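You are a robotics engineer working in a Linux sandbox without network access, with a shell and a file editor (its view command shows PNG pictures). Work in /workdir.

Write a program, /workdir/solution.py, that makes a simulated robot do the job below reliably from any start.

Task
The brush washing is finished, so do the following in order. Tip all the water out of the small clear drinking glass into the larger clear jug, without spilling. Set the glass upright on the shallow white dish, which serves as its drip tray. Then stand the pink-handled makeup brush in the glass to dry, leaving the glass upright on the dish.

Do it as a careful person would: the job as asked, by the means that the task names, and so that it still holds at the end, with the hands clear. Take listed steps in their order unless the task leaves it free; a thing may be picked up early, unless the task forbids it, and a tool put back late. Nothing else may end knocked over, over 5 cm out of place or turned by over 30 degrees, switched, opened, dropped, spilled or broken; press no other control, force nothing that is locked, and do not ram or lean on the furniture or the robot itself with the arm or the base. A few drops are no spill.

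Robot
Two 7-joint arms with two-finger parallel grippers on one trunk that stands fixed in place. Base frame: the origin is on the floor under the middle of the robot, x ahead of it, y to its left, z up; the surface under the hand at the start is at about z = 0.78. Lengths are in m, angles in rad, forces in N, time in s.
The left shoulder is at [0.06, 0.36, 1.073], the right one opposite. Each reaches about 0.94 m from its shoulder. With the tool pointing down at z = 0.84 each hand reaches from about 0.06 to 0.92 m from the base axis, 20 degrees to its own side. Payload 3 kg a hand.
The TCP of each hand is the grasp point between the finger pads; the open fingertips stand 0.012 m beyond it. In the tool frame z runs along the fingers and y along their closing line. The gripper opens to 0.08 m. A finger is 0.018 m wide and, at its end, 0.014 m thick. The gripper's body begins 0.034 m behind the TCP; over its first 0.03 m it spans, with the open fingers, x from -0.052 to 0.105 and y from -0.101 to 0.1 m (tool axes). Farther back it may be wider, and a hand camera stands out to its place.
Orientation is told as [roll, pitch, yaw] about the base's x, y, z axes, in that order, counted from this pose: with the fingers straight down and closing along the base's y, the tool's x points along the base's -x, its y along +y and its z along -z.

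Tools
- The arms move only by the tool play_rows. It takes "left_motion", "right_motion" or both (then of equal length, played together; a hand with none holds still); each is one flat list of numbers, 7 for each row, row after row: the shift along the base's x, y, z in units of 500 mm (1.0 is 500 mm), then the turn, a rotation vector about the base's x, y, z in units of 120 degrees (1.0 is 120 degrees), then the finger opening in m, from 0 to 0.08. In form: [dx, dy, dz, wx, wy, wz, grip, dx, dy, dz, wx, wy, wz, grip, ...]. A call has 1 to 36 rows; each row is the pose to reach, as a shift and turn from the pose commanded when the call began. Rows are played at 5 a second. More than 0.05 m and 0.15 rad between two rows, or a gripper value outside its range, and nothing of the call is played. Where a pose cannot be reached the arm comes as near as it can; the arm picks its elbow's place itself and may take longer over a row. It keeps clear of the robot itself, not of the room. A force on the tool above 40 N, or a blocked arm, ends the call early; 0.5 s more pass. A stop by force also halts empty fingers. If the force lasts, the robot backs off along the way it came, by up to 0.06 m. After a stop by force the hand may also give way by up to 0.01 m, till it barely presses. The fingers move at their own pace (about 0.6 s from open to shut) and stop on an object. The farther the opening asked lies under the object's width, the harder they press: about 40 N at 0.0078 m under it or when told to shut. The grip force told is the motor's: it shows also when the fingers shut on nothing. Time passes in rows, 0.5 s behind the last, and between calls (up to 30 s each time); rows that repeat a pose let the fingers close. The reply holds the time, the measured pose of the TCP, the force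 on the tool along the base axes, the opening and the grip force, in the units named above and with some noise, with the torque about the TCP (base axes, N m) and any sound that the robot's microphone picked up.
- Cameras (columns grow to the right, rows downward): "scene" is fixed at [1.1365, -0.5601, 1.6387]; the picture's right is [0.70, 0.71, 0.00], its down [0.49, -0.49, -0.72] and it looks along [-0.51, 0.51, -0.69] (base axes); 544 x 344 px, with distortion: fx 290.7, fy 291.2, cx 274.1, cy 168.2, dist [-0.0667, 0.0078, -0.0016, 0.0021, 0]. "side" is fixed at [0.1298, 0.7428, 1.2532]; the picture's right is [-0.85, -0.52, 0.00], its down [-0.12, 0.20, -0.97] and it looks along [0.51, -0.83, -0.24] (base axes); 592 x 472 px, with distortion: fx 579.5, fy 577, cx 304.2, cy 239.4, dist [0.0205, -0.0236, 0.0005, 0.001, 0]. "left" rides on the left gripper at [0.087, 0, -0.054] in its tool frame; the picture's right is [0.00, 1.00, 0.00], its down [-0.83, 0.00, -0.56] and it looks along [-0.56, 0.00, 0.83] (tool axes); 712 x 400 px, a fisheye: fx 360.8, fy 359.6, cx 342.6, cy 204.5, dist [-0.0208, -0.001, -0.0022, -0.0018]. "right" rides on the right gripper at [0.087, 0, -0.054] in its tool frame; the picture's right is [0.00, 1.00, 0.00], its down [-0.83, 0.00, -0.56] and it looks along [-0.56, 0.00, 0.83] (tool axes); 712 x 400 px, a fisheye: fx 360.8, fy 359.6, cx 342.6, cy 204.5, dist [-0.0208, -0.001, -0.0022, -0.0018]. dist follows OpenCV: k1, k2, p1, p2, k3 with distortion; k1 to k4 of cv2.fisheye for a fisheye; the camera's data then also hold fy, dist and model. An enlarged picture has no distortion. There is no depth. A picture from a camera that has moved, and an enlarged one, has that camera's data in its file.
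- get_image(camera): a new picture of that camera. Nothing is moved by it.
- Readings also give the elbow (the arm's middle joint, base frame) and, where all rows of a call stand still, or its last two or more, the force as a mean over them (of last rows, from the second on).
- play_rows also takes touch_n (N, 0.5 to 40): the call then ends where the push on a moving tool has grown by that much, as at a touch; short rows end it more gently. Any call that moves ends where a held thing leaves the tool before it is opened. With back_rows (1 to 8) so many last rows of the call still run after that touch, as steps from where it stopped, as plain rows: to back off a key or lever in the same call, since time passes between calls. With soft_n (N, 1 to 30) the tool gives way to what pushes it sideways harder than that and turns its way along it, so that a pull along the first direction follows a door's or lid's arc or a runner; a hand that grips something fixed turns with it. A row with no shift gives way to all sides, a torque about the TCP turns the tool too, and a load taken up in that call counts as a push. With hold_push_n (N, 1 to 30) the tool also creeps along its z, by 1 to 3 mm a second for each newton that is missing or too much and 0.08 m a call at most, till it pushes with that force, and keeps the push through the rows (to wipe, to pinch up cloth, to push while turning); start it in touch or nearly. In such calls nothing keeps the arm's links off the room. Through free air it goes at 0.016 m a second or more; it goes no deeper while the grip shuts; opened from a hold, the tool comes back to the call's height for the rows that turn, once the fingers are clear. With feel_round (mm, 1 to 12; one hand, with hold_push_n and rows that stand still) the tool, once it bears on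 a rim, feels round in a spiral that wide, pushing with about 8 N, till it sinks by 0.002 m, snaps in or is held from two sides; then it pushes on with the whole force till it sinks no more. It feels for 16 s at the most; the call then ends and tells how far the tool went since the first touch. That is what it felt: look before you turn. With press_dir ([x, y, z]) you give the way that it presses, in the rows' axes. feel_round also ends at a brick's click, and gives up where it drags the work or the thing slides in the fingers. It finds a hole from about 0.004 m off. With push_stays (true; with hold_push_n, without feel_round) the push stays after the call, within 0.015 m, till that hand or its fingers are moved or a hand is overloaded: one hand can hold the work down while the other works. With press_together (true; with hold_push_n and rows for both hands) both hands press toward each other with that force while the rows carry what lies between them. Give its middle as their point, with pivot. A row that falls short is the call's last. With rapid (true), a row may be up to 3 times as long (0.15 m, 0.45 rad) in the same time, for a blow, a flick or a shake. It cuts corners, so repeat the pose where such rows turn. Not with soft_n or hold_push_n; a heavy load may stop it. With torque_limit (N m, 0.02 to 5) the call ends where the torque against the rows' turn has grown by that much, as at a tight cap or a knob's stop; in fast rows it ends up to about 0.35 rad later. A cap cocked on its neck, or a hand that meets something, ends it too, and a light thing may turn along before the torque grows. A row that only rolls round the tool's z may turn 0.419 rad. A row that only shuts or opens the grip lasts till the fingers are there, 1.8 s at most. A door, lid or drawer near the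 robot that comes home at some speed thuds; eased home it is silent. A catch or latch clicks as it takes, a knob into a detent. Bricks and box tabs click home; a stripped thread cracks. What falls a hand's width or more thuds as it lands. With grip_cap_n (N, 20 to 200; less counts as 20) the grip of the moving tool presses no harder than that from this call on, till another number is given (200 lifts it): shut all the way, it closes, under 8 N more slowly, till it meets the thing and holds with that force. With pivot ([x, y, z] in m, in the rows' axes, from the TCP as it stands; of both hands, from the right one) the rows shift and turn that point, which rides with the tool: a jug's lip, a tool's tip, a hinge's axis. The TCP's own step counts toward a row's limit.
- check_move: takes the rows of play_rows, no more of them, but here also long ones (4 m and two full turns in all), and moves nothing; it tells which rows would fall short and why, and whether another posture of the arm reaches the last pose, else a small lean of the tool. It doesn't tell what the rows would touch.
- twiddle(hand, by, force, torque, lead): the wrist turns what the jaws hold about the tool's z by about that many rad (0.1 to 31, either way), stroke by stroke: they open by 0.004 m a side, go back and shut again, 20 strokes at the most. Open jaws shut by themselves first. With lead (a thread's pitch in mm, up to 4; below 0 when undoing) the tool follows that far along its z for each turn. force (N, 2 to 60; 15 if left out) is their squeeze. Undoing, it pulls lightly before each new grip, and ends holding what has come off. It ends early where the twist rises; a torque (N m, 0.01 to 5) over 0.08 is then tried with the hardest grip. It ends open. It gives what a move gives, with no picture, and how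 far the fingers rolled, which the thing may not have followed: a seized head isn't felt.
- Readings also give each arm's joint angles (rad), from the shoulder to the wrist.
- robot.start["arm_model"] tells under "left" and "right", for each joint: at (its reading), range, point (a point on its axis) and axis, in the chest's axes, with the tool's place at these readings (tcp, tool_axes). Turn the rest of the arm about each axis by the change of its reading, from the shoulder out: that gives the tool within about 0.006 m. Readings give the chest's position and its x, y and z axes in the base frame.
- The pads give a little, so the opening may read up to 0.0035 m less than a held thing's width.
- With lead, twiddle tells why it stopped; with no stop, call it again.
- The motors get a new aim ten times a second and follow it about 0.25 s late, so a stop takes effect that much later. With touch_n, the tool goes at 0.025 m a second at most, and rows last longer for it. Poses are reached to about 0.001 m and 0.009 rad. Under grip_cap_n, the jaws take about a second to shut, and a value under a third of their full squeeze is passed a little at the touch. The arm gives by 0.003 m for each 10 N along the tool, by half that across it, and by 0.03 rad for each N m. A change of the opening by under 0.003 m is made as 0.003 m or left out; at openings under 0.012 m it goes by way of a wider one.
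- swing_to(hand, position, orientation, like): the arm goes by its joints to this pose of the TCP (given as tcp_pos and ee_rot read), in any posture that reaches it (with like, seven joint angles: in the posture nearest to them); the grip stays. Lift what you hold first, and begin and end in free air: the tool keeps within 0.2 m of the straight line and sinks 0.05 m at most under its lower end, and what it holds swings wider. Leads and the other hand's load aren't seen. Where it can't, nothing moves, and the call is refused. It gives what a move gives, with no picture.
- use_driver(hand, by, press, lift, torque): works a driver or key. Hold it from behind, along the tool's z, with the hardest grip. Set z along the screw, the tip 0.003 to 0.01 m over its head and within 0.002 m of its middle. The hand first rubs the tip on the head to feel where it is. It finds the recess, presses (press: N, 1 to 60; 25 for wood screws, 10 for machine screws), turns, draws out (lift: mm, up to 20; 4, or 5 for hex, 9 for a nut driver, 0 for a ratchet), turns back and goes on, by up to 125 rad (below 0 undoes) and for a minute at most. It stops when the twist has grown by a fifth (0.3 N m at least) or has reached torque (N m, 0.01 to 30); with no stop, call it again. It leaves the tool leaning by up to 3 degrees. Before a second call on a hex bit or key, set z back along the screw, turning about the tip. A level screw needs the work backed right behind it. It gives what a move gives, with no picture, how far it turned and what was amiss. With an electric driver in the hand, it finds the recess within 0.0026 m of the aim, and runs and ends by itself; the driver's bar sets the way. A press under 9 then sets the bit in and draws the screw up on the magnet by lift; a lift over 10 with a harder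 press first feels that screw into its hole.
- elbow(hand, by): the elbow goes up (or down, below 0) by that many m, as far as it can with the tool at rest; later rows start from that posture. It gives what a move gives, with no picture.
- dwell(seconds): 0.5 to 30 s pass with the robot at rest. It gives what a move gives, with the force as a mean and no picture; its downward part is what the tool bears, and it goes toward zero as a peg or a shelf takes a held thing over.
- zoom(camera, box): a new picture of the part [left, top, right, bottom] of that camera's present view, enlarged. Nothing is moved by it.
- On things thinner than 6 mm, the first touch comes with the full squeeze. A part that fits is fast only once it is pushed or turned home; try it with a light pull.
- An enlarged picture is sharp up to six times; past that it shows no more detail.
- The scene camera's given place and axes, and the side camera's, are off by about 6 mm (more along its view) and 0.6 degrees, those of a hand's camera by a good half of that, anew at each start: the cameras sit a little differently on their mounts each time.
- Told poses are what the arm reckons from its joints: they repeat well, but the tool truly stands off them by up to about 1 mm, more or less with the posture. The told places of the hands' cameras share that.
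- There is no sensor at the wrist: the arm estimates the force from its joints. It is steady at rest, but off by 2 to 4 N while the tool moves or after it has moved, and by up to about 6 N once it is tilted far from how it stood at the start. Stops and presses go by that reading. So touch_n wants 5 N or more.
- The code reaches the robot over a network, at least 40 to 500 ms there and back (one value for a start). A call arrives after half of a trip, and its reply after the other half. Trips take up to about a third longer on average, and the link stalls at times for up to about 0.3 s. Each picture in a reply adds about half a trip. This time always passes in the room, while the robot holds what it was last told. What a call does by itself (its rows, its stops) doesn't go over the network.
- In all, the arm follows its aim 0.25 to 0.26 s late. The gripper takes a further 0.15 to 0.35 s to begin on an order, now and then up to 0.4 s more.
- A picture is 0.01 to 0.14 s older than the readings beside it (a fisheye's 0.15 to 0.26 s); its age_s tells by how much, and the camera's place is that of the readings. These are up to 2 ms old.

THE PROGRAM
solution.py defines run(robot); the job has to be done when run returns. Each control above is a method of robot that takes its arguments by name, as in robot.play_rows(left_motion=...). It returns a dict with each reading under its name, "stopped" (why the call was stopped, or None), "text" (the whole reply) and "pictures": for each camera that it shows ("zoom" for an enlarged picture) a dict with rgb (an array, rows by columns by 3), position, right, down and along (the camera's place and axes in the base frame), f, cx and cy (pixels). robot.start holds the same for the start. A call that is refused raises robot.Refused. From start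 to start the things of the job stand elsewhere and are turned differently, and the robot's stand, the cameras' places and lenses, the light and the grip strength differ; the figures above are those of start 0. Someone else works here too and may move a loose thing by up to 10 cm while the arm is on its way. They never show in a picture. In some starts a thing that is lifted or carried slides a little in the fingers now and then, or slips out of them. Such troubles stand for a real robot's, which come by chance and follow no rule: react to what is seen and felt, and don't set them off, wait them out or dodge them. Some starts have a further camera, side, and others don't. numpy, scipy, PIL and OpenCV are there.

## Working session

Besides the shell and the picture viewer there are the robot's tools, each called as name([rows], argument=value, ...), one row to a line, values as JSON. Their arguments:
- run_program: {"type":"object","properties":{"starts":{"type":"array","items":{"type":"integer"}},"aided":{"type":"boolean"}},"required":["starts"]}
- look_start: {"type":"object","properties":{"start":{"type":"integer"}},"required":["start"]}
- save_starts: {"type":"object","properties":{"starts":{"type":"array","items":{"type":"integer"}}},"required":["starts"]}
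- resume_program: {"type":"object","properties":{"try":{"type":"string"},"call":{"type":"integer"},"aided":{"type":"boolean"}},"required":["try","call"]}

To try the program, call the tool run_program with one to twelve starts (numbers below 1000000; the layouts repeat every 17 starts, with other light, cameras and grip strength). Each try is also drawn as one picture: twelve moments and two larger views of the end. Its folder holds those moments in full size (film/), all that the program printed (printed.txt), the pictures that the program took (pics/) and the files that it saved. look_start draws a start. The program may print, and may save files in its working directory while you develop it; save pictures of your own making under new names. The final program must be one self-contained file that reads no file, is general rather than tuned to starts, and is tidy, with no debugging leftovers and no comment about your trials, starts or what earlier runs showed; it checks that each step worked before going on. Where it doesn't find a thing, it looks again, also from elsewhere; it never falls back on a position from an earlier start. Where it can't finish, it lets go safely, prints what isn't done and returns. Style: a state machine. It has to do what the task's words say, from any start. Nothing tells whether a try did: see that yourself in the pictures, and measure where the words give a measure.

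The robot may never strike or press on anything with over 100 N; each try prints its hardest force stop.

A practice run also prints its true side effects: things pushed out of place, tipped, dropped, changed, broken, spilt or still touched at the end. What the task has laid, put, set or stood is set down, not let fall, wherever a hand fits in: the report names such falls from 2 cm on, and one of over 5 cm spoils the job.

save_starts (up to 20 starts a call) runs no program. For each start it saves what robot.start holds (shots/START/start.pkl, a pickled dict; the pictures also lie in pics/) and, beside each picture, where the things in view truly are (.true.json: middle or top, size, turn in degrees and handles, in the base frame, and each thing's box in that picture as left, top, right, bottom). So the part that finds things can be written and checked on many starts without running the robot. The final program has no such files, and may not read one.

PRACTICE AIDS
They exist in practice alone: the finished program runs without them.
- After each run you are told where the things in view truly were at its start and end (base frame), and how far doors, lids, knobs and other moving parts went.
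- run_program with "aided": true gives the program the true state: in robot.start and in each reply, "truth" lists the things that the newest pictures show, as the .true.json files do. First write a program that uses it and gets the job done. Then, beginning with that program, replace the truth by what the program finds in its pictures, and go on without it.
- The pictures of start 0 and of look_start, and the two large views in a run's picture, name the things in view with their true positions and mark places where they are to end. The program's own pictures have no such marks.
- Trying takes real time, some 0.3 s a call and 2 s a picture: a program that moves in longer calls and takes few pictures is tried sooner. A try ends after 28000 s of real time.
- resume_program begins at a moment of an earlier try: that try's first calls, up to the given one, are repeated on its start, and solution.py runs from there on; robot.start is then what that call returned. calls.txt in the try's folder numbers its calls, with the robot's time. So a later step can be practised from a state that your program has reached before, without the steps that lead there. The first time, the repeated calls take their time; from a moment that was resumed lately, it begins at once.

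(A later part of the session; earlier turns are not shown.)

```bash
cd /workdir; awk '/TROUBLE/,0' runs/025_start9/dbg.txt | cut -c1-200 | head -32; echo; awk '/TROUBLE/,0' runs/025_start2/dbg.txt | grep -v 'find jug' | cut -c1-170 | grep -v '^   plan' | head -75
```

```text
TROUBLE pass
   plan 80.0 [-0.7469 -0.2037 -0.2688  2.5642  0.6765  1.7912  0.5345] [0.0435 0.0872 0.4727 0.3255] 0
LOOK set_glass_R1 t 65.1 [ 0.3123 -0.4985  1.04  ] w 0.08 F [-2.6  0.7  2.4] q [-0.719 -0.204 -0.297  2.564  0.674  1.791  0.538]
   find jug 0.13 0.77 [0.3717 0.1298 0.78  ]  d 4.3 err [-0.8  2.1]
   find dish 0.13 1.42 [ 0.3508 -0.2596  0.78  ]  d 4.1 err [-2.2  1.4]
   plan (array([ 0.348 , -0.0505,  0.78  ]), np.float64(0.17453292519943295)) [ 1.3236 -0.1223  0.1372  2.4207 -1.0415  1.2109 -0.9209] [0.3433 0.0496 0.6018 0.2059] 20
LOOK pass_glass_L1 t 72.7 [ 0.2487 -0.0685  1.0397] w 0.0709 F [ 2.2 -1.8 -2.2] q [ 1.241 -0.119  0.222  2.417 -1.035  1.21  -0.923]
   held [-2.7 -0.5  0.1] [-2.8 -0.5 -0.3] [0.2 3.1] err [-1.6 -0.2 -0.5] tilt 31.7 true 29
LOOK pass_glass_L2 t 75.4 [ 0.3425 -0.051   0.8761] w 0.0705 F [ 3.2 -2.  -1.4] q [ 1.295  0.508  0.091  2.313 -1.59   1.552 -0.323]
   held [ 5.4  1.  -0.4] [ 5.4  1.  -0. ] [-0.2  2.9] err [ 1.9  0.6 -0.1] tilt 0.3 true 2
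   feel left 0.0008 F [ 2.9 -1.8  0.1] 
   feel left 0.0073 F [ 2.8 -1.6  0.1] stopped in row 12 (left hand): the force on the tool changed by as much as was asked; the commanded 
   fingers 0.08 0.0
   plan None [ 0.2431 -0.2146  0.003   1.8963  0.0429  1.6291  0.2448] [0.224  0.2667 1.1406 0.3264] 0
LOOK survey_L3 t 90.8 [0.5003 0.2404 1.2199] w 0.08 F [ 1.7  0.3 -0.7] q [ 0.236 -0.216  0.009  1.899  0.045  1.625  0.244]
   find glass 0.38 1.13 [0.8934 0.0396 0.78  ]   err [544.4  88.6]
   plan None [ 0.2435 -0.2148  0.0027  1.8965  0.043   1.629   0.2449] [0.1516 0.2235 1.1404 0.3263] 0
LOOK survey_R3 t 93.8 [ 0.5003 -0.2395  1.2198] w 0.08 F [-0.4  0.3  1.9] q [ 0.229 -0.213  0.017  1.895  0.042  1.63   0.244]
   find glass 0.38 0.79 [ 0.6239 -0.1709  0.78  ]   err [ 274.9 -121.9]
   plan None None 0 148
PRINT TAKE_GLASS: the right arm has no free way
   plan None None 0 148
PRINT TAKE_GLASS: the right arm has no free way
   plan None None 0 148
PRINT TAKE_GLASS: the right arm has no free way
   plan None None 0 148
PRINT TAKE_GLASS: the right arm has no free way
   plan None None 0 148
PRINT TAKE_GLASS: the right arm has no free way
PRINT Not done: setting the glass on the dish; standing the brush in the glass

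TROUBLE pass
LOOK set_glass_R1 t 62.0 [ 0.5549 -0.3512  1.0894] w 0.08 F [1.9 0.7 0.2] q [ 0.12  -0.175 -0.106  2.222  0.01   1.087 -1.384]
   find dish 0.13 1.37 [ 0.5867 -0.1797  0.78  ]  d 2.3 err [ 0.7 -0.7]
LOOK pass_glass_L1 t 70.2 [ 0.4883 -0.0657  1.0402] w 0.074 F [ 3.1 -0.3 -2.4] q [ 1.077  0.106 -0.136  2.173 -1.292  0.859 -1.114]
   held [-2.1 -1.9 -0.5] [-2.1 -1.9 -0.5] [0.  2.6] err [-0.5 -0.8 -1.4] tilt 32.3 true 30
LOOK pass_glass_L2 t 73.2 [ 0.5829 -0.0487  0.8751] w 0.074 F [ 1.4  0.  -1.6] q [ 1.133  0.705 -0.244  1.963 -1.901  1.197 -0.393]
   held [2.9 1.6 0.5] [2.9 1.6 0.5] [0.  2.6] err [ 2.2  0.1 -0.4] tilt -0.2 true 2
   feel left 0.0005 F [ 2.1 -0.4 -2.5] 
   feel left 0.0082 F [ 3.4  0.7 -0.6] stopped in row 12 (left hand): the force on the tool changed by as much as was asked; the commanded 
   fingers 0.08 0.1
LOOK survey_L2 t 89.5 [0.5008 0.2398 1.2201] w 0.08 F [ 0.  -0.5 -1.2] q [ 0.253 -0.213 -0.007  1.895  0.044  1.628  0.248]
   find glass 0.38 1.02 [ 0.5844 -0.0472  0.78  ]   err [-2.6 -0.2]
LOOK survey_R2 t 94.3 [ 0.5    -0.2394  1.2205] w 0.08 F [0.3 0.1 0.1] q [ 0.18  -0.215  0.061  1.895  0.052  1.628  0.234]
   find glass 0.38 0.98 [ 0.5848 -0.0492  0.78  ]   err [-2.2 -2.2]
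LOOK take_glass_R1 t 101.1 [ 0.5346 -0.1339  1.0399] w 0.08 F [ 1.8 -0.9  1.1] q [ 0.267 -0.173  0.122  2.505  1.651  0.541  1.08 ]
   find glass 0.13 1.09 [ 0.5846 -0.0487  0.78  ]  d 1.5 err [-2.4 -1.7]
LOOK take_glass_R2 t 103.5 [ 0.5417 -0.1225  0.9397] w 0.08 F [ 1.3 -0.8  2.1] q [0.225 0.119 0.072 2.506 2.166 0.876 0.445]
   find glass 0.13 1.16 [ 0.5864 -0.048   0.78  ]  d 1.9 err [-0.6 -1. ]
LOOK take_glass_R3 t 105.8 [ 0.5515 -0.1089  0.8404] w 0.08 F [ 0.3 -2.8  2.9] q [0.202 0.534 0.016 2.403 2.281 1.349 0.141]
   find glass 0.13 0.82 [ 0.5865 -0.0472  0.78  ]  d 0.8 err [-0.5 -0.2]
   feel left 0.0293 F [-0.5 -2.8  4. ] stopped in row 9 (right hand): the force on the tool changed by as much as was asked; the commanded 
LOOK take_glass_R4 t 109.1 [ 0.5688 -0.0776  0.8391] w 0.08 F [-0.5 -2.8  4. ] q [0.236 0.567 0.051 2.323 2.334 1.283 0.161]
   held [-1.9  1.  23.7] [-1.7  1.  25.8] [-1.3  3.2] err [-0.8  0.4 -5.6] tilt 2.0 true 0
   fingers 0.08 0.2
PRINT TAKE_GLASS: the glass is not between the fingers
LOOK take_glass_R5 t 119.6 [ 0.5367 -0.1342  1.0404] w 0.08 F [ 0.5 -1.2  1.1] q [ 0.234 -0.168  0.147  2.498  1.639  0.557  1.086]
   find glass 0.13 1.10 [ 0.5844 -0.0492  0.78  ]  d 2.3 err [-2.6 -2.2]
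LOOK take_glass_R6 t 121.8 [ 0.5413 -0.1235  0.9401] w 0.08 F [ 1.8 -2.   1.7] q [0.195 0.115 0.101 2.508 2.168 0.873 0.438]
   find glass 0.13 1.13 [ 0.5864 -0.0486  0.78  ]  d 2.1 err [-0.6 -1.6]
LOOK take_glass_R7 t 124.2 [ 0.551  -0.1094  0.8402] w 0.08 F [-1.5 -0.7  4.8] q [0.192 0.532 0.026 2.407 2.286 1.346 0.148]
   find glass 0.13 0.82 [ 0.5867 -0.0467  0.78  ]  d 1.9 err [-0.3  0.3]
   feel left 0.0478 F [ 0.1 -2.1  4. ] stopped in row 6 (right hand): the force on the tool changed by as much as was asked; the commanded 
LOOK take_glass_R8 t 126.8 [ 0.5609 -0.0951  0.8394] w 0.08 F [ 0.1 -2.1  4. ] q [0.208 0.55  0.044 2.367 2.314 1.314 0.15 ]
   held None None None 
   fingers 0.08 0.0
PRINT TAKE_GLASS: the glass is not between the fingers
LOOK take_glass_R9 t 137.0 [ 0.5359 -0.1356  1.0398] w 0.08 F [ 0.6 -0.5  1.2] q [ 0.314 -0.169  0.07   2.503  1.646  0.541  1.072]
   find glass 0.13 1.15 [ 0.5845 -0.0492  0.78  ]  d 2.0 err [-2.5 -2.2]
LOOK take_glass_R10 t 139.3 [ 0.5429 -0.1234  0.9402] w 0.08 F [ 0.  -1.7  1.2] q [0.272 0.119 0.021 2.501 2.154 0.878 0.456]
   find glass 0.13 1.16 [ 0.5863 -0.0479  0.78  ]  d 2.2 err [-0.7 -0.9]
LOOK take_glass_R11 t 141.7 [ 0.5499 -0.1082  0.8403] w 0.08 F [ 0.3 -2.6  4.6] q [ 0.236  0.532 -0.014  2.41   2.297  1.363  0.152]
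   find glass 0.13 0.86 [ 0.5865 -0.0465  0.78  ]  d 1.4 err [-0.5  0.5]
   feel left 0.0535 F [ 0.4 -1.   3.6] stopped in row 4 (right hand): the force on the tool changed by as much as was asked; the commanded 
LOOK take_glass_R12 t 144.1 [ 0.5564 -0.0985  0.84  ] w 0.08 F [ 0.4 -1.   3.6] q [ 0.244  0.545 -0.002  2.382  2.313  1.344  0.159]
   held None None None 
   fingers 0.08 0.0
PRINT TAKE_GLASS: the glass is not between the fingers
LOOK take_glass_R13 t 154.5 [ 0.5364 -0.1347  1.0399] w 0.08 F [ 0.4 -1.7 -0.2] q [ 0.269 -0.168  0.117  2.501  1.648  0.539  1.077]
   find glass 0.13 1.11 [ 0.5849 -0.0491  0.78  ]  d 1.9 err [-2.1 -2.1]
LOOK take_glass_R14 t 156.8 [ 0.5426 -0.1225  0.9403] w 0.08 F [ 0.9 -2.2  1.5] q [0.227 0.119 0.068 2.503 2.155 0.878 0.452]
   find glass 0.13 1.20 [ 0.5862 -0.0479  0.78  ]  d 1.8 err [-0.8 -0.9]
LOOK take_glass_R15 t 159.2 [ 0.5503 -0.109   0.8404] w 0.08 F [-2.5 -0.2  7.3] q [0.223 0.529 0.    2.41  2.295 1.349 0.152]
   find glass 0.13 0.89 [ 0.5864 -0.047   0.78  ]  d 0.9 err [-0.6 -0. ]
   feel left 0.0547 F [ 0.2 -2.   3. ] stopped in row 4 (right hand): the force on the tool changed by as much as was asked; the commanded 
LOOK take_glass_R16 t 161.6 [ 0.5566 -0.1001  0.8402] w 0.08 F [ 0.2 -2.   3. ] q [0.229 0.541 0.01  2.384 2.311 1.339 0.154]
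   held None None None 
   fingers 0.08 0.1
PRINT TAKE_GLASS: the glass is not between the fingers
LOOK take_glass_R17 t 172.2 [ 0.5359 -0.1347  1.0401] w 0.08 F [ 1.8 -1.1  0.1] q [ 0.253 -0.169  0.131  2.501  1.644  0.548  1.08 ]
   find glass 0.13 1.07 [ 0.5848 -0.0492  0.78  ]  d 1.9 err [-2.2 -2.2]
LOOK take_glass_R18 t 174.5 [ 0.5424 -0.1231  0.9395] w 0.08 F [ 0.8 -1.2  1.2] q [0.215 0.119 0.084 2.505 2.171 0.871 0.44 ]
   find glass 0.13 1.23 [ 0.5865 -0.0479  0.78  ]  d 2.1 err [-0.5 -0.9]
LOOK take_glass_R19 t 176.9 [ 0.551  -0.1084  0.8409] w 0.08 F [-0.6 -1.1  4. ] q [0.202 0.534 0.016 2.405 2.283 1.353 0.152]
   find glass 0.13 0.87 [ 0.5865 -0.047   0.78  ]  d 1.0 err [-0.5  0. ]
   feel left 0.0005 F [-0.1 -2.7  2. ] 
LOOK take_glass_R20 t 181.0 [ 0.5837 -0.0527  0.8349] w 0.08 F [-0.1 -2.7  2. ] q [0.258 0.616 0.072 2.244 2.368 1.258 0.161]
   held [-1.6 -0.6 -4.3] [-1.6 -0.6 -3.6] [-0.4  4.1] err [-2.1 -0.6 -5. ] tilt 0.4 true 0
   fingers 0.0716 30.9
LOOK set_glass_L1 t 190.8 [0.5454 0.0571 1.0394] w 0.08 F [ 2.7 -0.1 -0.2] q [0.325 0.028 0.024 2.349 1.703 0.962 0.817]
   find dish 0.13 0.87 [ 0.6114 -0.162   0.78  ]  d 30.4 err [1.4 0. ]
   find dish 0.01 0.87 [ 0.6112 -0.1621  0.78  ]  d 30.1 err [ 1.2 -0.1]
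PRINT SET_GLASS: the dish is not to be seen
   fingers 0.0716 31.4
LOOK survey_L3 t 196.7 [0.5001 0.2402 1.2201] w 0.08 F [ 0.5 -1.  -1.1] q [ 0.234 -0.213  0.01   1.895  0.047  1.63   0.244]
   find dish 0.38 0.62 [0.9624 0.3678 0.78  ]   err [352.4 529.8]
```

```bash
cd /workdir; ls; ls dev src runs | head -120; wc -l src/*.py; cat dev/build.sh
```

```text
dev
pics
runs
shots
solution.py
src
start0
dev:
across.py
build.sh
common.py
data.py
ev.py
ev1.py
explore.py
falsefit.py
hooks.py
kin.py
lg.py
mc.py
meas.py
model.py
proto1.py
proto_base.py
sheet.py
stats.py
stub_job.py
t_slip.py
tbuild.py
trouble.py
v0.py
v1.py
v2.py

runs:
002_start9
004_start0
005_start0
006_start0
007_start1
007_start2
007_start3
007_start4
007_start5
007_start6
007_start7
007_start8
007_start9
008_start5
009_start5
010_start5
011_start5
012_start10
012_start11
012_start12
012_start13
012_start14
012_start15
012_start16
012_start18
012_start19
012_start20
012_start23
012_start24
013_start0
013_start1
014_start14
014_start2
014_start3
014_start4
014_start6
014_start7
014_start9
015_start6
016_start6
017_start1
017_start13
017_start14
017_start4
017_start5
017_start6
018_start1
019_start1
020_start1
020_start13
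020_start14
020_start2
020_start5
020_start9
021_start10
021_start11
021_start16
021_start4
021_start7
021_start8
022_start8
023_start102
023_start105
023_start109
023_start110
023_start112
023_start113
023_start114
023_start115
023_start117
023_start118
024_start13
024_start4
024_start7
024_start8
024_start9
025_start2
025_start8
025_start9

src:
a_head.py
b_arm.py
c_view.py
d_find.py
e_job.py
  123 src/a_head.py
  343 src/b_arm.py
  154 src/c_view.py
  203 src/d_find.py
  507 src/e_job.py
 1330 total
#!/bin/bash
cd /workdir
if [ "$1" = final ]; then cat src/a_head.py src/c_view.py src/d_find.py src/b_arm.py src/e_job.py | grep -v '#DEV' > solution.py
else cat src/a_head.py src/c_view.py src/d_find.py src/b_arm.py src/e_job.py dev/hooks.py > solution.py; fi
python -c "import ast;ast.parse(open('solution.py').read())" && wc -l solution.py
```

```bash
cd /workdir; cat src/a_head.py src/c_view.py src/d_find.py
```

```text
"""Empty the glass into the jug, set it on the dish and stand the pink brush in it.

The left hand takes the glass from the side, tips it forward over the jug and sets it on the dish.
The right hand takes the brush by its ferrule and stands it in the glass, bristles up.
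Things are found by fitting their shapes to the pictures of the hand cameras.
Lengths are in m, angles in rad, places in the base frame.
"""
from collections import Counter
from enum import Enum, auto
from functools import cached_property
from typing import NamedTuple

import cv2
import numpy as np
from scipy import ndimage
from scipy.spatial.transform import Rotation

# ---------------------------------------------------------------------------------------------
# Sizes of the things
# ---------------------------------------------------------------------------------------------

TABLE = 0.78
GLASS_HEIGHT, GLASS_RIM, GLASS_FOOT, GLASS_FLOOR = 0.095, 0.039, 0.034, 0.007
JUG_HEIGHT, JUG_RIM, JUG_FOOT, JUG_HANDLE = 0.145, 0.060, 0.052, 0.095
DISH_HEIGHT, DISH_RIM, DISH_FLOOR = 0.024, 0.055, 0.008
BRUSH_LENGTH, BRUSH_HANDLE, BRUSH_LEVEL, BRUSH_SLOPE = 0.173, 0.096, 0.010, 0.09

# ---------------------------------------------------------------------------------------------
# Geometry. A pose is a pair: position and rotation matrix (the tool's axes as columns).
# ---------------------------------------------------------------------------------------------

UP = np.array([0.0, 0.0, 1.0])
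FINGERS_DOWN = np.diag([-1.0, 1.0, -1.0])
rad = np.radians


def unit(v):
    return np.asarray(v, float) / np.linalg.norm(v)


def at(place, z):
    return np.array([place[0], place[1], z])


def apart(a, b):
    """Horizontal distance of two places."""
    return float(np.hypot(a[0] - b[0], a[1] - b[1]))


def clear_of(spots, discs):
    """Those of the spots that lie outside all of the discs (middle, radius)."""
    return spots[[all(apart(spot, middle) > radius for middle, radius in discs) for spot in spots]]


def heading(yaw):
    return np.stack([np.cos(yaw), np.sin(yaw), np.zeros_like(yaw)], -1)


def bearing(way):
    return np.arctan2(way[..., 1], way[..., 0])


def aim(yaw, dip):
    """Tool axes with the fingers pointing toward yaw, dip below level, and the camera on top."""
    z = heading(yaw) * np.cos(dip) - UP * np.sin(dip)
    x = heading(yaw) * np.sin(dip) + UP * np.cos(dip)
    return np.column_stack([x, np.cross(z, x), z])


def turn_between(start, end):
    return Rotation.from_matrix(end @ np.swapaxes(start, -1, -2)).as_rotvec()


def raised(pose, by):
    return pose[0] + by * UP, pose[1]


def backed(pose, by):
    return pose[0] - by * pose[1][:, 2], pose[1]


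def blend(a, b, shares):
    """Poses at the given shares of the straight way from pose a to pose b."""
    turns = Rotation.from_rotvec(np.outer(shares, turn_between(a[1], b[1]))).as_matrix()
    return [(a[0] + s * (b[0] - a[0]), t @ a[1]) for s, t in zip(shares, turns)]


def steps_between(a, b, step, swing):
    far = np.linalg.norm(b[0] - a[0]) / step
    return max(1, int(np.ceil(max(far, np.linalg.norm(turn_between(a[1], b[1])) / swing))))


class Hold(NamedTuple):
    """How a long thing sits in the fingers: its base (tool frame), and the hand's dip when it is upright."""
    base: np.ndarray
    dip: float
    length: float
    radius: float

    @classmethod
    def of(cls, tool, base, up, length, radius):
        up = up @ tool[1]
        return cls((base - tool[0]) @ tool[1], np.arctan2(-up[2], up[0]), length, radius)

    @property
    def up(self):
        return np.array([np.cos(self.dip), 0, -np.sin(self.dip)])

    @property
    def top(self):
        return self.base + self.length * self.up

    @property
    def balls(self):
        along = np.linspace(self.radius, self.length - self.radius, 4)[:, None]
        return np.c_[self.base + along * self.up, np.full(4, self.radius)]

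    def tool(self, base, yaw, lean):
        """Tool pose that has the thing's base at a place, leaning toward yaw."""
        axes = aim(yaw, self.dip + lean)
        return base - axes @ self.base, axes


# ---------------------------------------------------------------------------------------------
# Pictures
# ---------------------------------------------------------------------------------------------

# Edges of a finger pad with the gripper open: pairs of ends, in the tool frame.
PAD_EDGES = 0.001 * np.array([
    [(9.5, 37.5, 8.9), (9.5, 47.0, 9.7)], [(9.5, 48.7, 8.0), (9.5, 48.9, -3.0)],
    [(7.0, 48.7, -4.5), (-7.0, 48.7, -4.3)], [(-9.5, 47.5, -4.5), (-9.5, 41.5, -4.3)],
    [(-9.5, 40.2, -3.3), (-9.5, 40.2, 0.0)], [(-2.5, 37.3, 4.5), (2.0, 36.8, 7.0)]])


def blurred(image, pixels):
    return cv2.GaussianBlur(image.astype(np.float32), (0, 0), pixels)


def sample(image, pixels):
    """Values of the image at the pixels (..., n, 2); zero outside of it."""
    rows = pixels.reshape(-1, pixels.shape[-2], 2).astype(np.float32)
    values = [cv2.remap(image, rows[k:k + 30000], None, cv2.INTER_LINEAR) for k in range(0, len(rows), 30000)]
    return np.concatenate(values).reshape(pixels.shape[:-1] + image.shape[2:])


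def lattice(*axes):
    return np.stack(np.meshgrid(*axes, indexing="ij"), -1)


def climb(score, start, step, reach=1, halvings=5):
    """Maximise the score over a lattice round the start, then over ever finer ones."""
    best, step = np.array(start, float), np.array(step, float)
    reach = np.broadcast_to(reach, best.shape)
    for _ in range(60):
        trials = best + step * lattice(*[np.arange(-n, n + 1) for n in reach]).reshape(-1, len(best))
        values = score(trials)
        if values.max() > values[len(values) // 2]:
            best = trials[np.argmax(values)]
        elif halvings:
            step, halvings = step / 2, halvings - 1
        else:
            break
        reach = np.minimum(reach, 1)
    return best, float(values.max())


class View:
    """A fisheye picture with its camera, prepared for fitting shapes to it."""

    def __init__(self, picture, shift):
        self.rgb = picture["rgb"].astype(np.float32)
        self.log = np.log(self.rgb + 12)
        self.position = picture["position"] + shift
        axes = np.column_stack([picture["right"], picture["down"], picture["along"]])
        self.axes = Rotation.from_matrix(axes).as_matrix()
        self.focus = np.array([picture["f"], picture["fy"]])
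        self.centre = np.array([picture["cx"], picture["cy"]])
        self.lens = np.r_[picture["dist"][::-1], 1]
        self.blurred_edges = {}

    def project(self, points):
        ray = (points - self.position) @ self.axes
        off = np.hypot(ray[..., 0], ray[..., 1]) + 1e-9
        angle = np.minimum(np.arctan2(off, ray[..., 2]), 1.5)
        scale = angle * np.polyval(self.lens, angle ** 2) / off
        return self.centre + self.focus * ray[..., :2] * scale[..., None]

    def at(self, image, points):
        return sample(image, self.project(points))

    @cached_property
    def lit(self):
        """One where the picture shows something."""
        return (blurred(self.rgb.max(2), 3) > 15).astype(np.float32)

    @cached_property
    def edges(self):
        """Sharp edges of colourless things, as unit vectors at twice the angle of their normals."""
        usable = (self.lit > 0) & (self.rgb.max(2) < 250)
        square = power = 0
        for image, blur in ((self.log.mean(2), 1.0), (self.log[..., 0] - self.log[..., 2], 1.5)):
            down, right = np.gradient(blurred(image, blur) - blurred(image, 4.5 * blur))
            slope = right + 1j * down
            grain = np.percentile(np.abs(slope[usable]) ** 2, 25) + 1e-6 / blur ** 2
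            square, power = square + slope ** 2 / grain, power + np.abs(slope) ** 2 / grain
        gaudy = ndimage.binary_dilation(self.chroma > 0.5, iterations=3)
        field = 1.6 * square / (power + blurred(power, 2.5) + 6) * ~gaudy
        return np.dstack([field.real, field.imag])

    def support(self, points, tangents, blur):
        """How well the picture's edges run along a curve at each of its points (-1 to 1)."""
        if blur not in self.blurred_edges:
            self.blurred_edges[blur] = blurred(self.edges, blur)
        pixels = self.project(points)
        along = self.project(points + 0.0005 * tangents) - pixels
        twice = 2 * np.arctan2(along[..., 1], along[..., 0])
        field = sample(self.blurred_edges[blur], pixels)
        return -field[..., 0] * np.cos(twice) - field[..., 1] * np.sin(twice)

    def strike(self, points):
        """Rub out the edges along a curve that is accounted for."""
        kept = np.ones(self.rgb.shape[:2], np.uint8)
        cv2.polylines(kept, [np.round(self.project(points)).astype(np.int32)], False, 0, 4)
        self.edges *= kept[..., None]
        self.blurred_edges.clear()

    @cached_property
    def colours(self):
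        """Redness, blueness and lightness as log ratios to the white table top."""
        top = lattice(np.arange(0.3, 1.0, 0.02), np.arange(-0.6, 0.6, 0.02), [TABLE]).reshape(-1, 3)
        seen = self.at(self.log, top)
        seen = seen[seen.min(1) > 3]
        white = np.median(seen[seen.sum(1) >= np.percentile(seen.sum(1), 70)], 0)
        red, green, blue = np.moveaxis(self.log - white, 2, 0)
        return np.dstack([red - green, blue - green, (red + green + blue) / 3])

    @cached_property
    def chroma(self):
        return np.linalg.norm(blurred(self.colours[..., :2], 1.5), axis=2)

    @cached_property
    def bare(self):
        """One where the picture looks like the bare table top."""
        return ((self.chroma < 0.09) & (blurred(self.colours[..., 2], 1.5) > -0.45)).astype(np.float32)

    @cached_property
    def pink(self):
        redness, blueness, lightness = np.moveaxis(blurred(self.colours, 0.8), 2, 0)
        return np.clip(np.minimum(redness, 3 * blueness + 0.08) / 0.3, 0, 1) * (lightness > -1.1)

    @cached_property
    def dark(self):
        return np.clip(-self.colours[..., 2] - 0.3, 0, 1) * self.lit


def mount_error(view, pose):
    """How far the camera truly is from its told place (tool axes), judged by the open finger pads."""
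    along = PAD_EDGES[:, 1] - PAD_EDGES[:, 0]
    points = (PAD_EDGES[:, 0] + np.linspace(0, 1, 8)[:, None, None] * along).reshape(-1, 3)
    along = np.tile(along, (8, 1))
    points = pose[0] + np.r_[points, points * [1, -1, 1]] @ pose[1].T
    along = np.r_[along, along * [-1, 1, -1]] @ pose[1].T
    outward = (view.project(points + 0.01 * along) - view.project(points))[:, ::-1] * [1, -1]
    outward /= np.linalg.norm(outward, axis=1, keepdims=True)
    shift = np.zeros(3)
    for blur, reach in ((3, 8), (1.5, 1)):
        light = blurred(np.sqrt(view.rgb.mean(2)), blur)

        def contrast(shifts):
            pixels = view.project(points - (shifts @ pose[1].T)[:, None])
            step = sample(light, pixels + blur * outward) - sample(light, pixels - blur * outward)
            return np.arctan(step / 3).mean(1)

        shift, _ = climb(contrast, shift, 0.0015, reach)
    return shift


# ---------------------------------------------------------------------------------------------
# Finding things
# ---------------------------------------------------------------------------------------------

class Sighting(NamedTuple):
    """The best fit of a thing to a picture. From a clarity of one on, nothing else fits so well."""
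    clarity: float = 0.0
    place: np.ndarray = None
    way: np.ndarray = None


def circle(count):
    """Radial and tangential directions of a level circle."""
    radial = heading(np.linspace(0, 2 * np.pi, count, endpoint=False))
    return radial, np.cross(UP, radial)


def pitched(angles):
    return Rotation.from_rotvec(np.outer(angles, [0, 1, 0])).as_matrix()


class Outline:
    """Edges of a round thing: rings (weight, radius, possible heights), maybe a wall (foot, rim, height)."""

    def __init__(self, clear_score, rings, wall=None):
        self.clear_score, self.rings, self.wall = clear_score, rings, wall

    def clarity(self, view, feet, blur, count=48, axes=np.eye(3)):
        """How well the picture shows the thing with its foot at each of the places."""
        turn = np.swapaxes(axes, -1, -2)
        radial, tangents = circle(count)
        weights, supports = [], []
        for weight, radius, *heights in self.rings:
            rings = [feet[:, None] + (radius * radial + z * UP) @ turn for z in heights]
            supports.append(np.max([view.support(r, tangents @ turn, blur).mean(1) for r in rings], 0))
            weights.append(weight)
        if self.wall:
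            points, rise = self.sides(view, feet, count // 4)
            supports.append((view.support(points, rise, blur) * rise[..., 2]).mean(1))
            weights.append(0.5)
        return np.average(supports, 0, weights) / self.clear_score

    def sides(self, view, feet, count):
        """Points and directions of the two lines where the view grazes the wall."""
        foot, rim, height = self.wall
        eye = view.position - feet
        graze = (foot + (rim - foot) * eye[:, 2] / height) / np.hypot(eye[:, 0], eye[:, 1])
        radial = heading(bearing(eye)[:, None] + np.arccos(np.minimum(graze, 1))[:, None] * [-1, 1])
        radial = np.repeat(radial, count, 1)
        rise = (rim - foot) * radial + height * UP
        shares = np.tile(np.linspace(0.15, 0.95, count), 2)[:, None]
        return feet[:, None] + foot * radial + shares * rise, rise / height * (graze < 0.9)[:, None, None]

    def find(self, view, around, reach):
        """Look for the thing, upright on the table, with its foot within reach of a place."""
        step = np.linalg.norm(view.position - around) / 110
        span = np.arange(-reach, reach, step)
        feet = around + lattice(span, span, [0.0])[:, :, 0]
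        scores = self.clarity(view, feet.reshape(-1, 3), 2, 16).reshape(feet.shape[:2])
        peaks = ndimage.maximum_filter(scores, 5) == scores
        feet, scores = feet[peaks], scores[peaks]
        on_table = view.at(view.bare, feet[:, None] + 0.085 * circle(24)[0]).mean(1) > 0.2
        fits = [climb(lambda trials: self.clarity(view, trials, 1.2), foot, step / 2, (2, 2, 0), 3)
                for foot in feet[on_table][np.argsort(-scores[on_table])[:4]]]
        foot, clarity = max(fits, key=lambda fit: fit[1], default=(around, 0.0))
        return Sighting(clarity, foot)

    def strike(self, view, foot):
        """Rub out the thing's edges, so that they aren't taken for those of another."""
        radial = heading(np.linspace(0, 2 * np.pi, 49))
        for _, radius, *heights in self.rings:
            for z in heights:
                view.strike(foot + radius * radial + z * UP)
        if self.wall:
            for side in np.split(self.sides(view, foot[None], 8)[0][0], 2):
                view.strike(side)


GLASS_WALL = (GLASS_FOOT, GLASS_RIM, GLASS_HEIGHT)
FULL_GLASS = Outline(0.43, [(1.3, 0.0385, 0.094), (0.4, 0.032, 0.021, 0.024, 0.027), (0.4, 0.033, 0.004)], GLASS_WALL)
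EMPTY_GLASS = Outline(0.40, [(1.3, 0.0385, 0.094), (0.3, 0.032, 0.002)], GLASS_WALL)
HELD_GLASS = Outline(0.17, [(1, 0.0364, 0.095), (0.7, 0.0305, 0.006)])
JUG = Outline(0.39, [(1, 0.0585, 0.145), (0.7, 0.050, 0.033, 0.038, 0.043, 0.048), (0.7, 0.0515, 0.007)],
              (JUG_FOOT, JUG_RIM, JUG_HEIGHT))
DISH = Outline(0.48, [(2, 0.0535, 0.023), (0.7, 0.030, 0.009)])


def find_handle(views, jug):
    """Place of the upright bar of the jug's handle, or None if the pictures leave it in doubt."""
    bars = jug + JUG_HANDLE * circle(72)[0]
    scores = 0
    for view in views:
        across = np.cross(UP, heading(bearing(bars - view.position)))
        for side in (-0.007, 0.007):
            points = (bars + side * across)[:, None] + np.linspace(0.035, 0.12, 12)[:, None] * UP
            scores = scores + view.support(points, UP, 1.2).mean(1)
        arm = jug + (bars - jug)[:, None] * np.linspace(0.7, 0.95, 6)[:, None] + 0.135 * UP
        scores = scores + view.support(arm, (bars - jug)[:, None] / JUG_HANDLE, 3).mean(1) * 2
    best = int(np.argmax(scores))
    rival = np.roll(scores, -best)[6:-5].max()
    return bars[best] if scores[best] > 1.4 * rival else None


def find_held_glass(view, tool, hold):
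    """How the glass sits now, since it may slide and pitch between the pads; None if it isn't seen."""
    def poses(trials):
        axes = pitched(np.pi / 2 + trials[:, 3])
        return trials[:, :3] - GLASS_HEIGHT * axes[..., 2], axes

    def score(trials, blur):
        feet, axes = poses(trials)
        pitching = (trials[:, 3] - hold.dip) / 0.4
        return HELD_GLASS.clarity(view, tool[0] + feet @ tool[1].T, blur, 64, tool[1] @ axes) - pitching ** 2

    start = [GLASS_HEIGHT / 4, 0, hold.top[2], hold.dip]
    fit, _ = climb(lambda trials: score(trials, 5), start, (0.002, 0.002, 0.002, 0.07), (15, 1, 8, 2), 2)
    fit, clarity = climb(lambda trials: score(trials, 3), fit, (0.0007, 0.0005, 0.0007, 0.015), 2, 2)
    return hold._replace(base=poses(fit[None])[0][0], dip=fit[3]) if clarity > 1 else None


def water_tint(view, tool, hold):
    """How blue the front of the held glass's floor looks, where water gathers as it leans forward."""
    spots = lattice(np.linspace(0.008, 0.022, 6), np.linspace(-0.014, 0.014, 9), [GLASS_FLOOR]).reshape(-1, 3)
    spots = hold.base + (spots * [-1, 1, 1]) @ pitched(np.pi / 2 + hold.dip)[0].T
    redness, blueness, _ = view.at(view.colours, tool[0] + spots @ tool[1].T).T
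    return float(np.median(blueness - redness))


def find_clutter(views, front):
    """Places of the coloured or dark things that stand on the table, from so far ahead on."""
    spots = lattice(np.arange(front, 1.1, 0.005), np.arange(-0.75, 0.75, 0.005), [TABLE + 0.015])[:, :, 0]
    seen, plain = np.zeros((2, *spots.shape[:2]), bool)
    for view in views:
        redness, blueness, lightness = np.moveaxis(view.at(view.colours, spots), 2, 0)
        shown = view.at(view.lit, spots) > 0.99
        seen |= shown
        plain |= shown & (redness < 0.2) & (blueness > -0.25) & (lightness > -0.8)
    return np.unique(np.round(spots[seen & ~plain][:, :2] / 0.02), axis=0) * 0.02


def brush_score(view, tips, ways, head_weight=0.5):
    """How well the picture shows the brush with the tip of its handle there and its bristles that way."""
    across = np.cross(ways, tips - view.position)
    across /= np.linalg.norm(across, axis=1, keepdims=True) + 1e-9

    def mean(image, along, aside):
        spots = lattice(along, aside).reshape(-1, 2)
        points = tips[:, None] + spots[:, :1] * ways[:, None] + spots[:, 1:] * across[:, None]
        return view.at(image, points).mean(1)

    handle = 0.002 + (BRUSH_HANDLE - 0.004) * np.linspace(0, 1, 24) ** 1.5
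    past = np.linspace(0, 0.02, 6)
    pink = mean(view.pink, handle, [-0.003, 0, 0.003]) - mean(view.pink, handle[::2], [-0.012, 0.012])
    pink -= 0.7 * mean(view.pink, np.r_[-past, BRUSH_HANDLE + past], [0.0])
    head = mean(view.dark, BRUSH_HANDLE + np.linspace(0.04, 0.07, 4), [-0.008, 0, 0.008])
    return pink * (1 + head_weight * head)


def find_lying_brush(view, around, reach):
    """Look for the brush on the table: the middle of its pink handle and the way to its bristles."""
    def score(trials):
        ways = heading(trials[:, 3]) + BRUSH_SLOPE * UP
        return brush_score(view, trials[:, :3] - BRUSH_HANDLE / 2 * ways, ways)

    span = np.arange(-reach, reach, 0.004)
    middles = at(around, TABLE + BRUSH_LEVEL) + lattice(span, span, [0.0]).reshape(-1, 3)
    middles = middles[np.argsort(-view.at(view.pink, middles[:, None])[:, 0])[:600]]
    yaws = rad(np.arange(0, 360, 7.5))
    trials = np.c_[np.repeat(middles, len(yaws), 0), np.tile(yaws, len(middles))]
    fit, value = climb(score, trials[np.argmax(score(trials))], (0.002, 0.002, 0, 0.04), (2, 2, 0, 2), 3)
    return Sighting(value / 0.75, fit[:3], unit(heading(fit[3]) + BRUSH_SLOPE * UP))


def find_held_brush(view, tool, hold):
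    """How the brush sits now, since it may slide and pitch between the pads; None if it isn't seen."""
    def lines(trials):
        turns = pitched(trials[:, 2])
        ways = turns @ hold.up
        return turns @ hold.base + trials[:, :1] * ways + trials[:, 1:2] * np.cross(ways, [0, 1, 0]), ways

    def score(trials):
        tips, ways = lines(trials)
        # One picture hardly tells depth, so of like fits the one nearest to the known hold wins.
        change = np.sum((trials / [0.06, 0.02, 0.9]) ** 2, 1)
        return brush_score(view, tool[0] + tips @ tool[1].T, ways @ tool[1].T, 0) - change

    fit, value = climb(score, np.zeros(3), (0.003, 0.003, 0.05), (10, 4, 10), 3)
    return hold._replace(base=lines(fit[None])[0][0], dip=hold.dip + fit[2]) if value > 0.35 else None


def brush_stands(views, glass):
    """Whether the pictures show the brush standing in the glass."""
    def score(trials):
        ways = np.c_[trials[:, 2:], np.ones(len(trials))]
        ways /= np.linalg.norm(ways, axis=1, keepdims=True)
        tips = glass + np.c_[trials[:, :2], np.full(len(trials), GLASS_FLOOR)]
        mouths = trials[:, :2] + (GLASS_HEIGHT - GLASS_FLOOR) * trials[:, 2:]
        inside = np.maximum(np.hypot(*trials[:, :2].T), np.hypot(*mouths.T)) < GLASS_RIM + 0.003
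        return inside * np.min([brush_score(view, tips, ways) for view in views], 0)

    return climb(score, np.zeros(4), (0.008, 0.008, 0.12, 0.12), (4, 4, 6, 6), 3)[1] > 0.15
```

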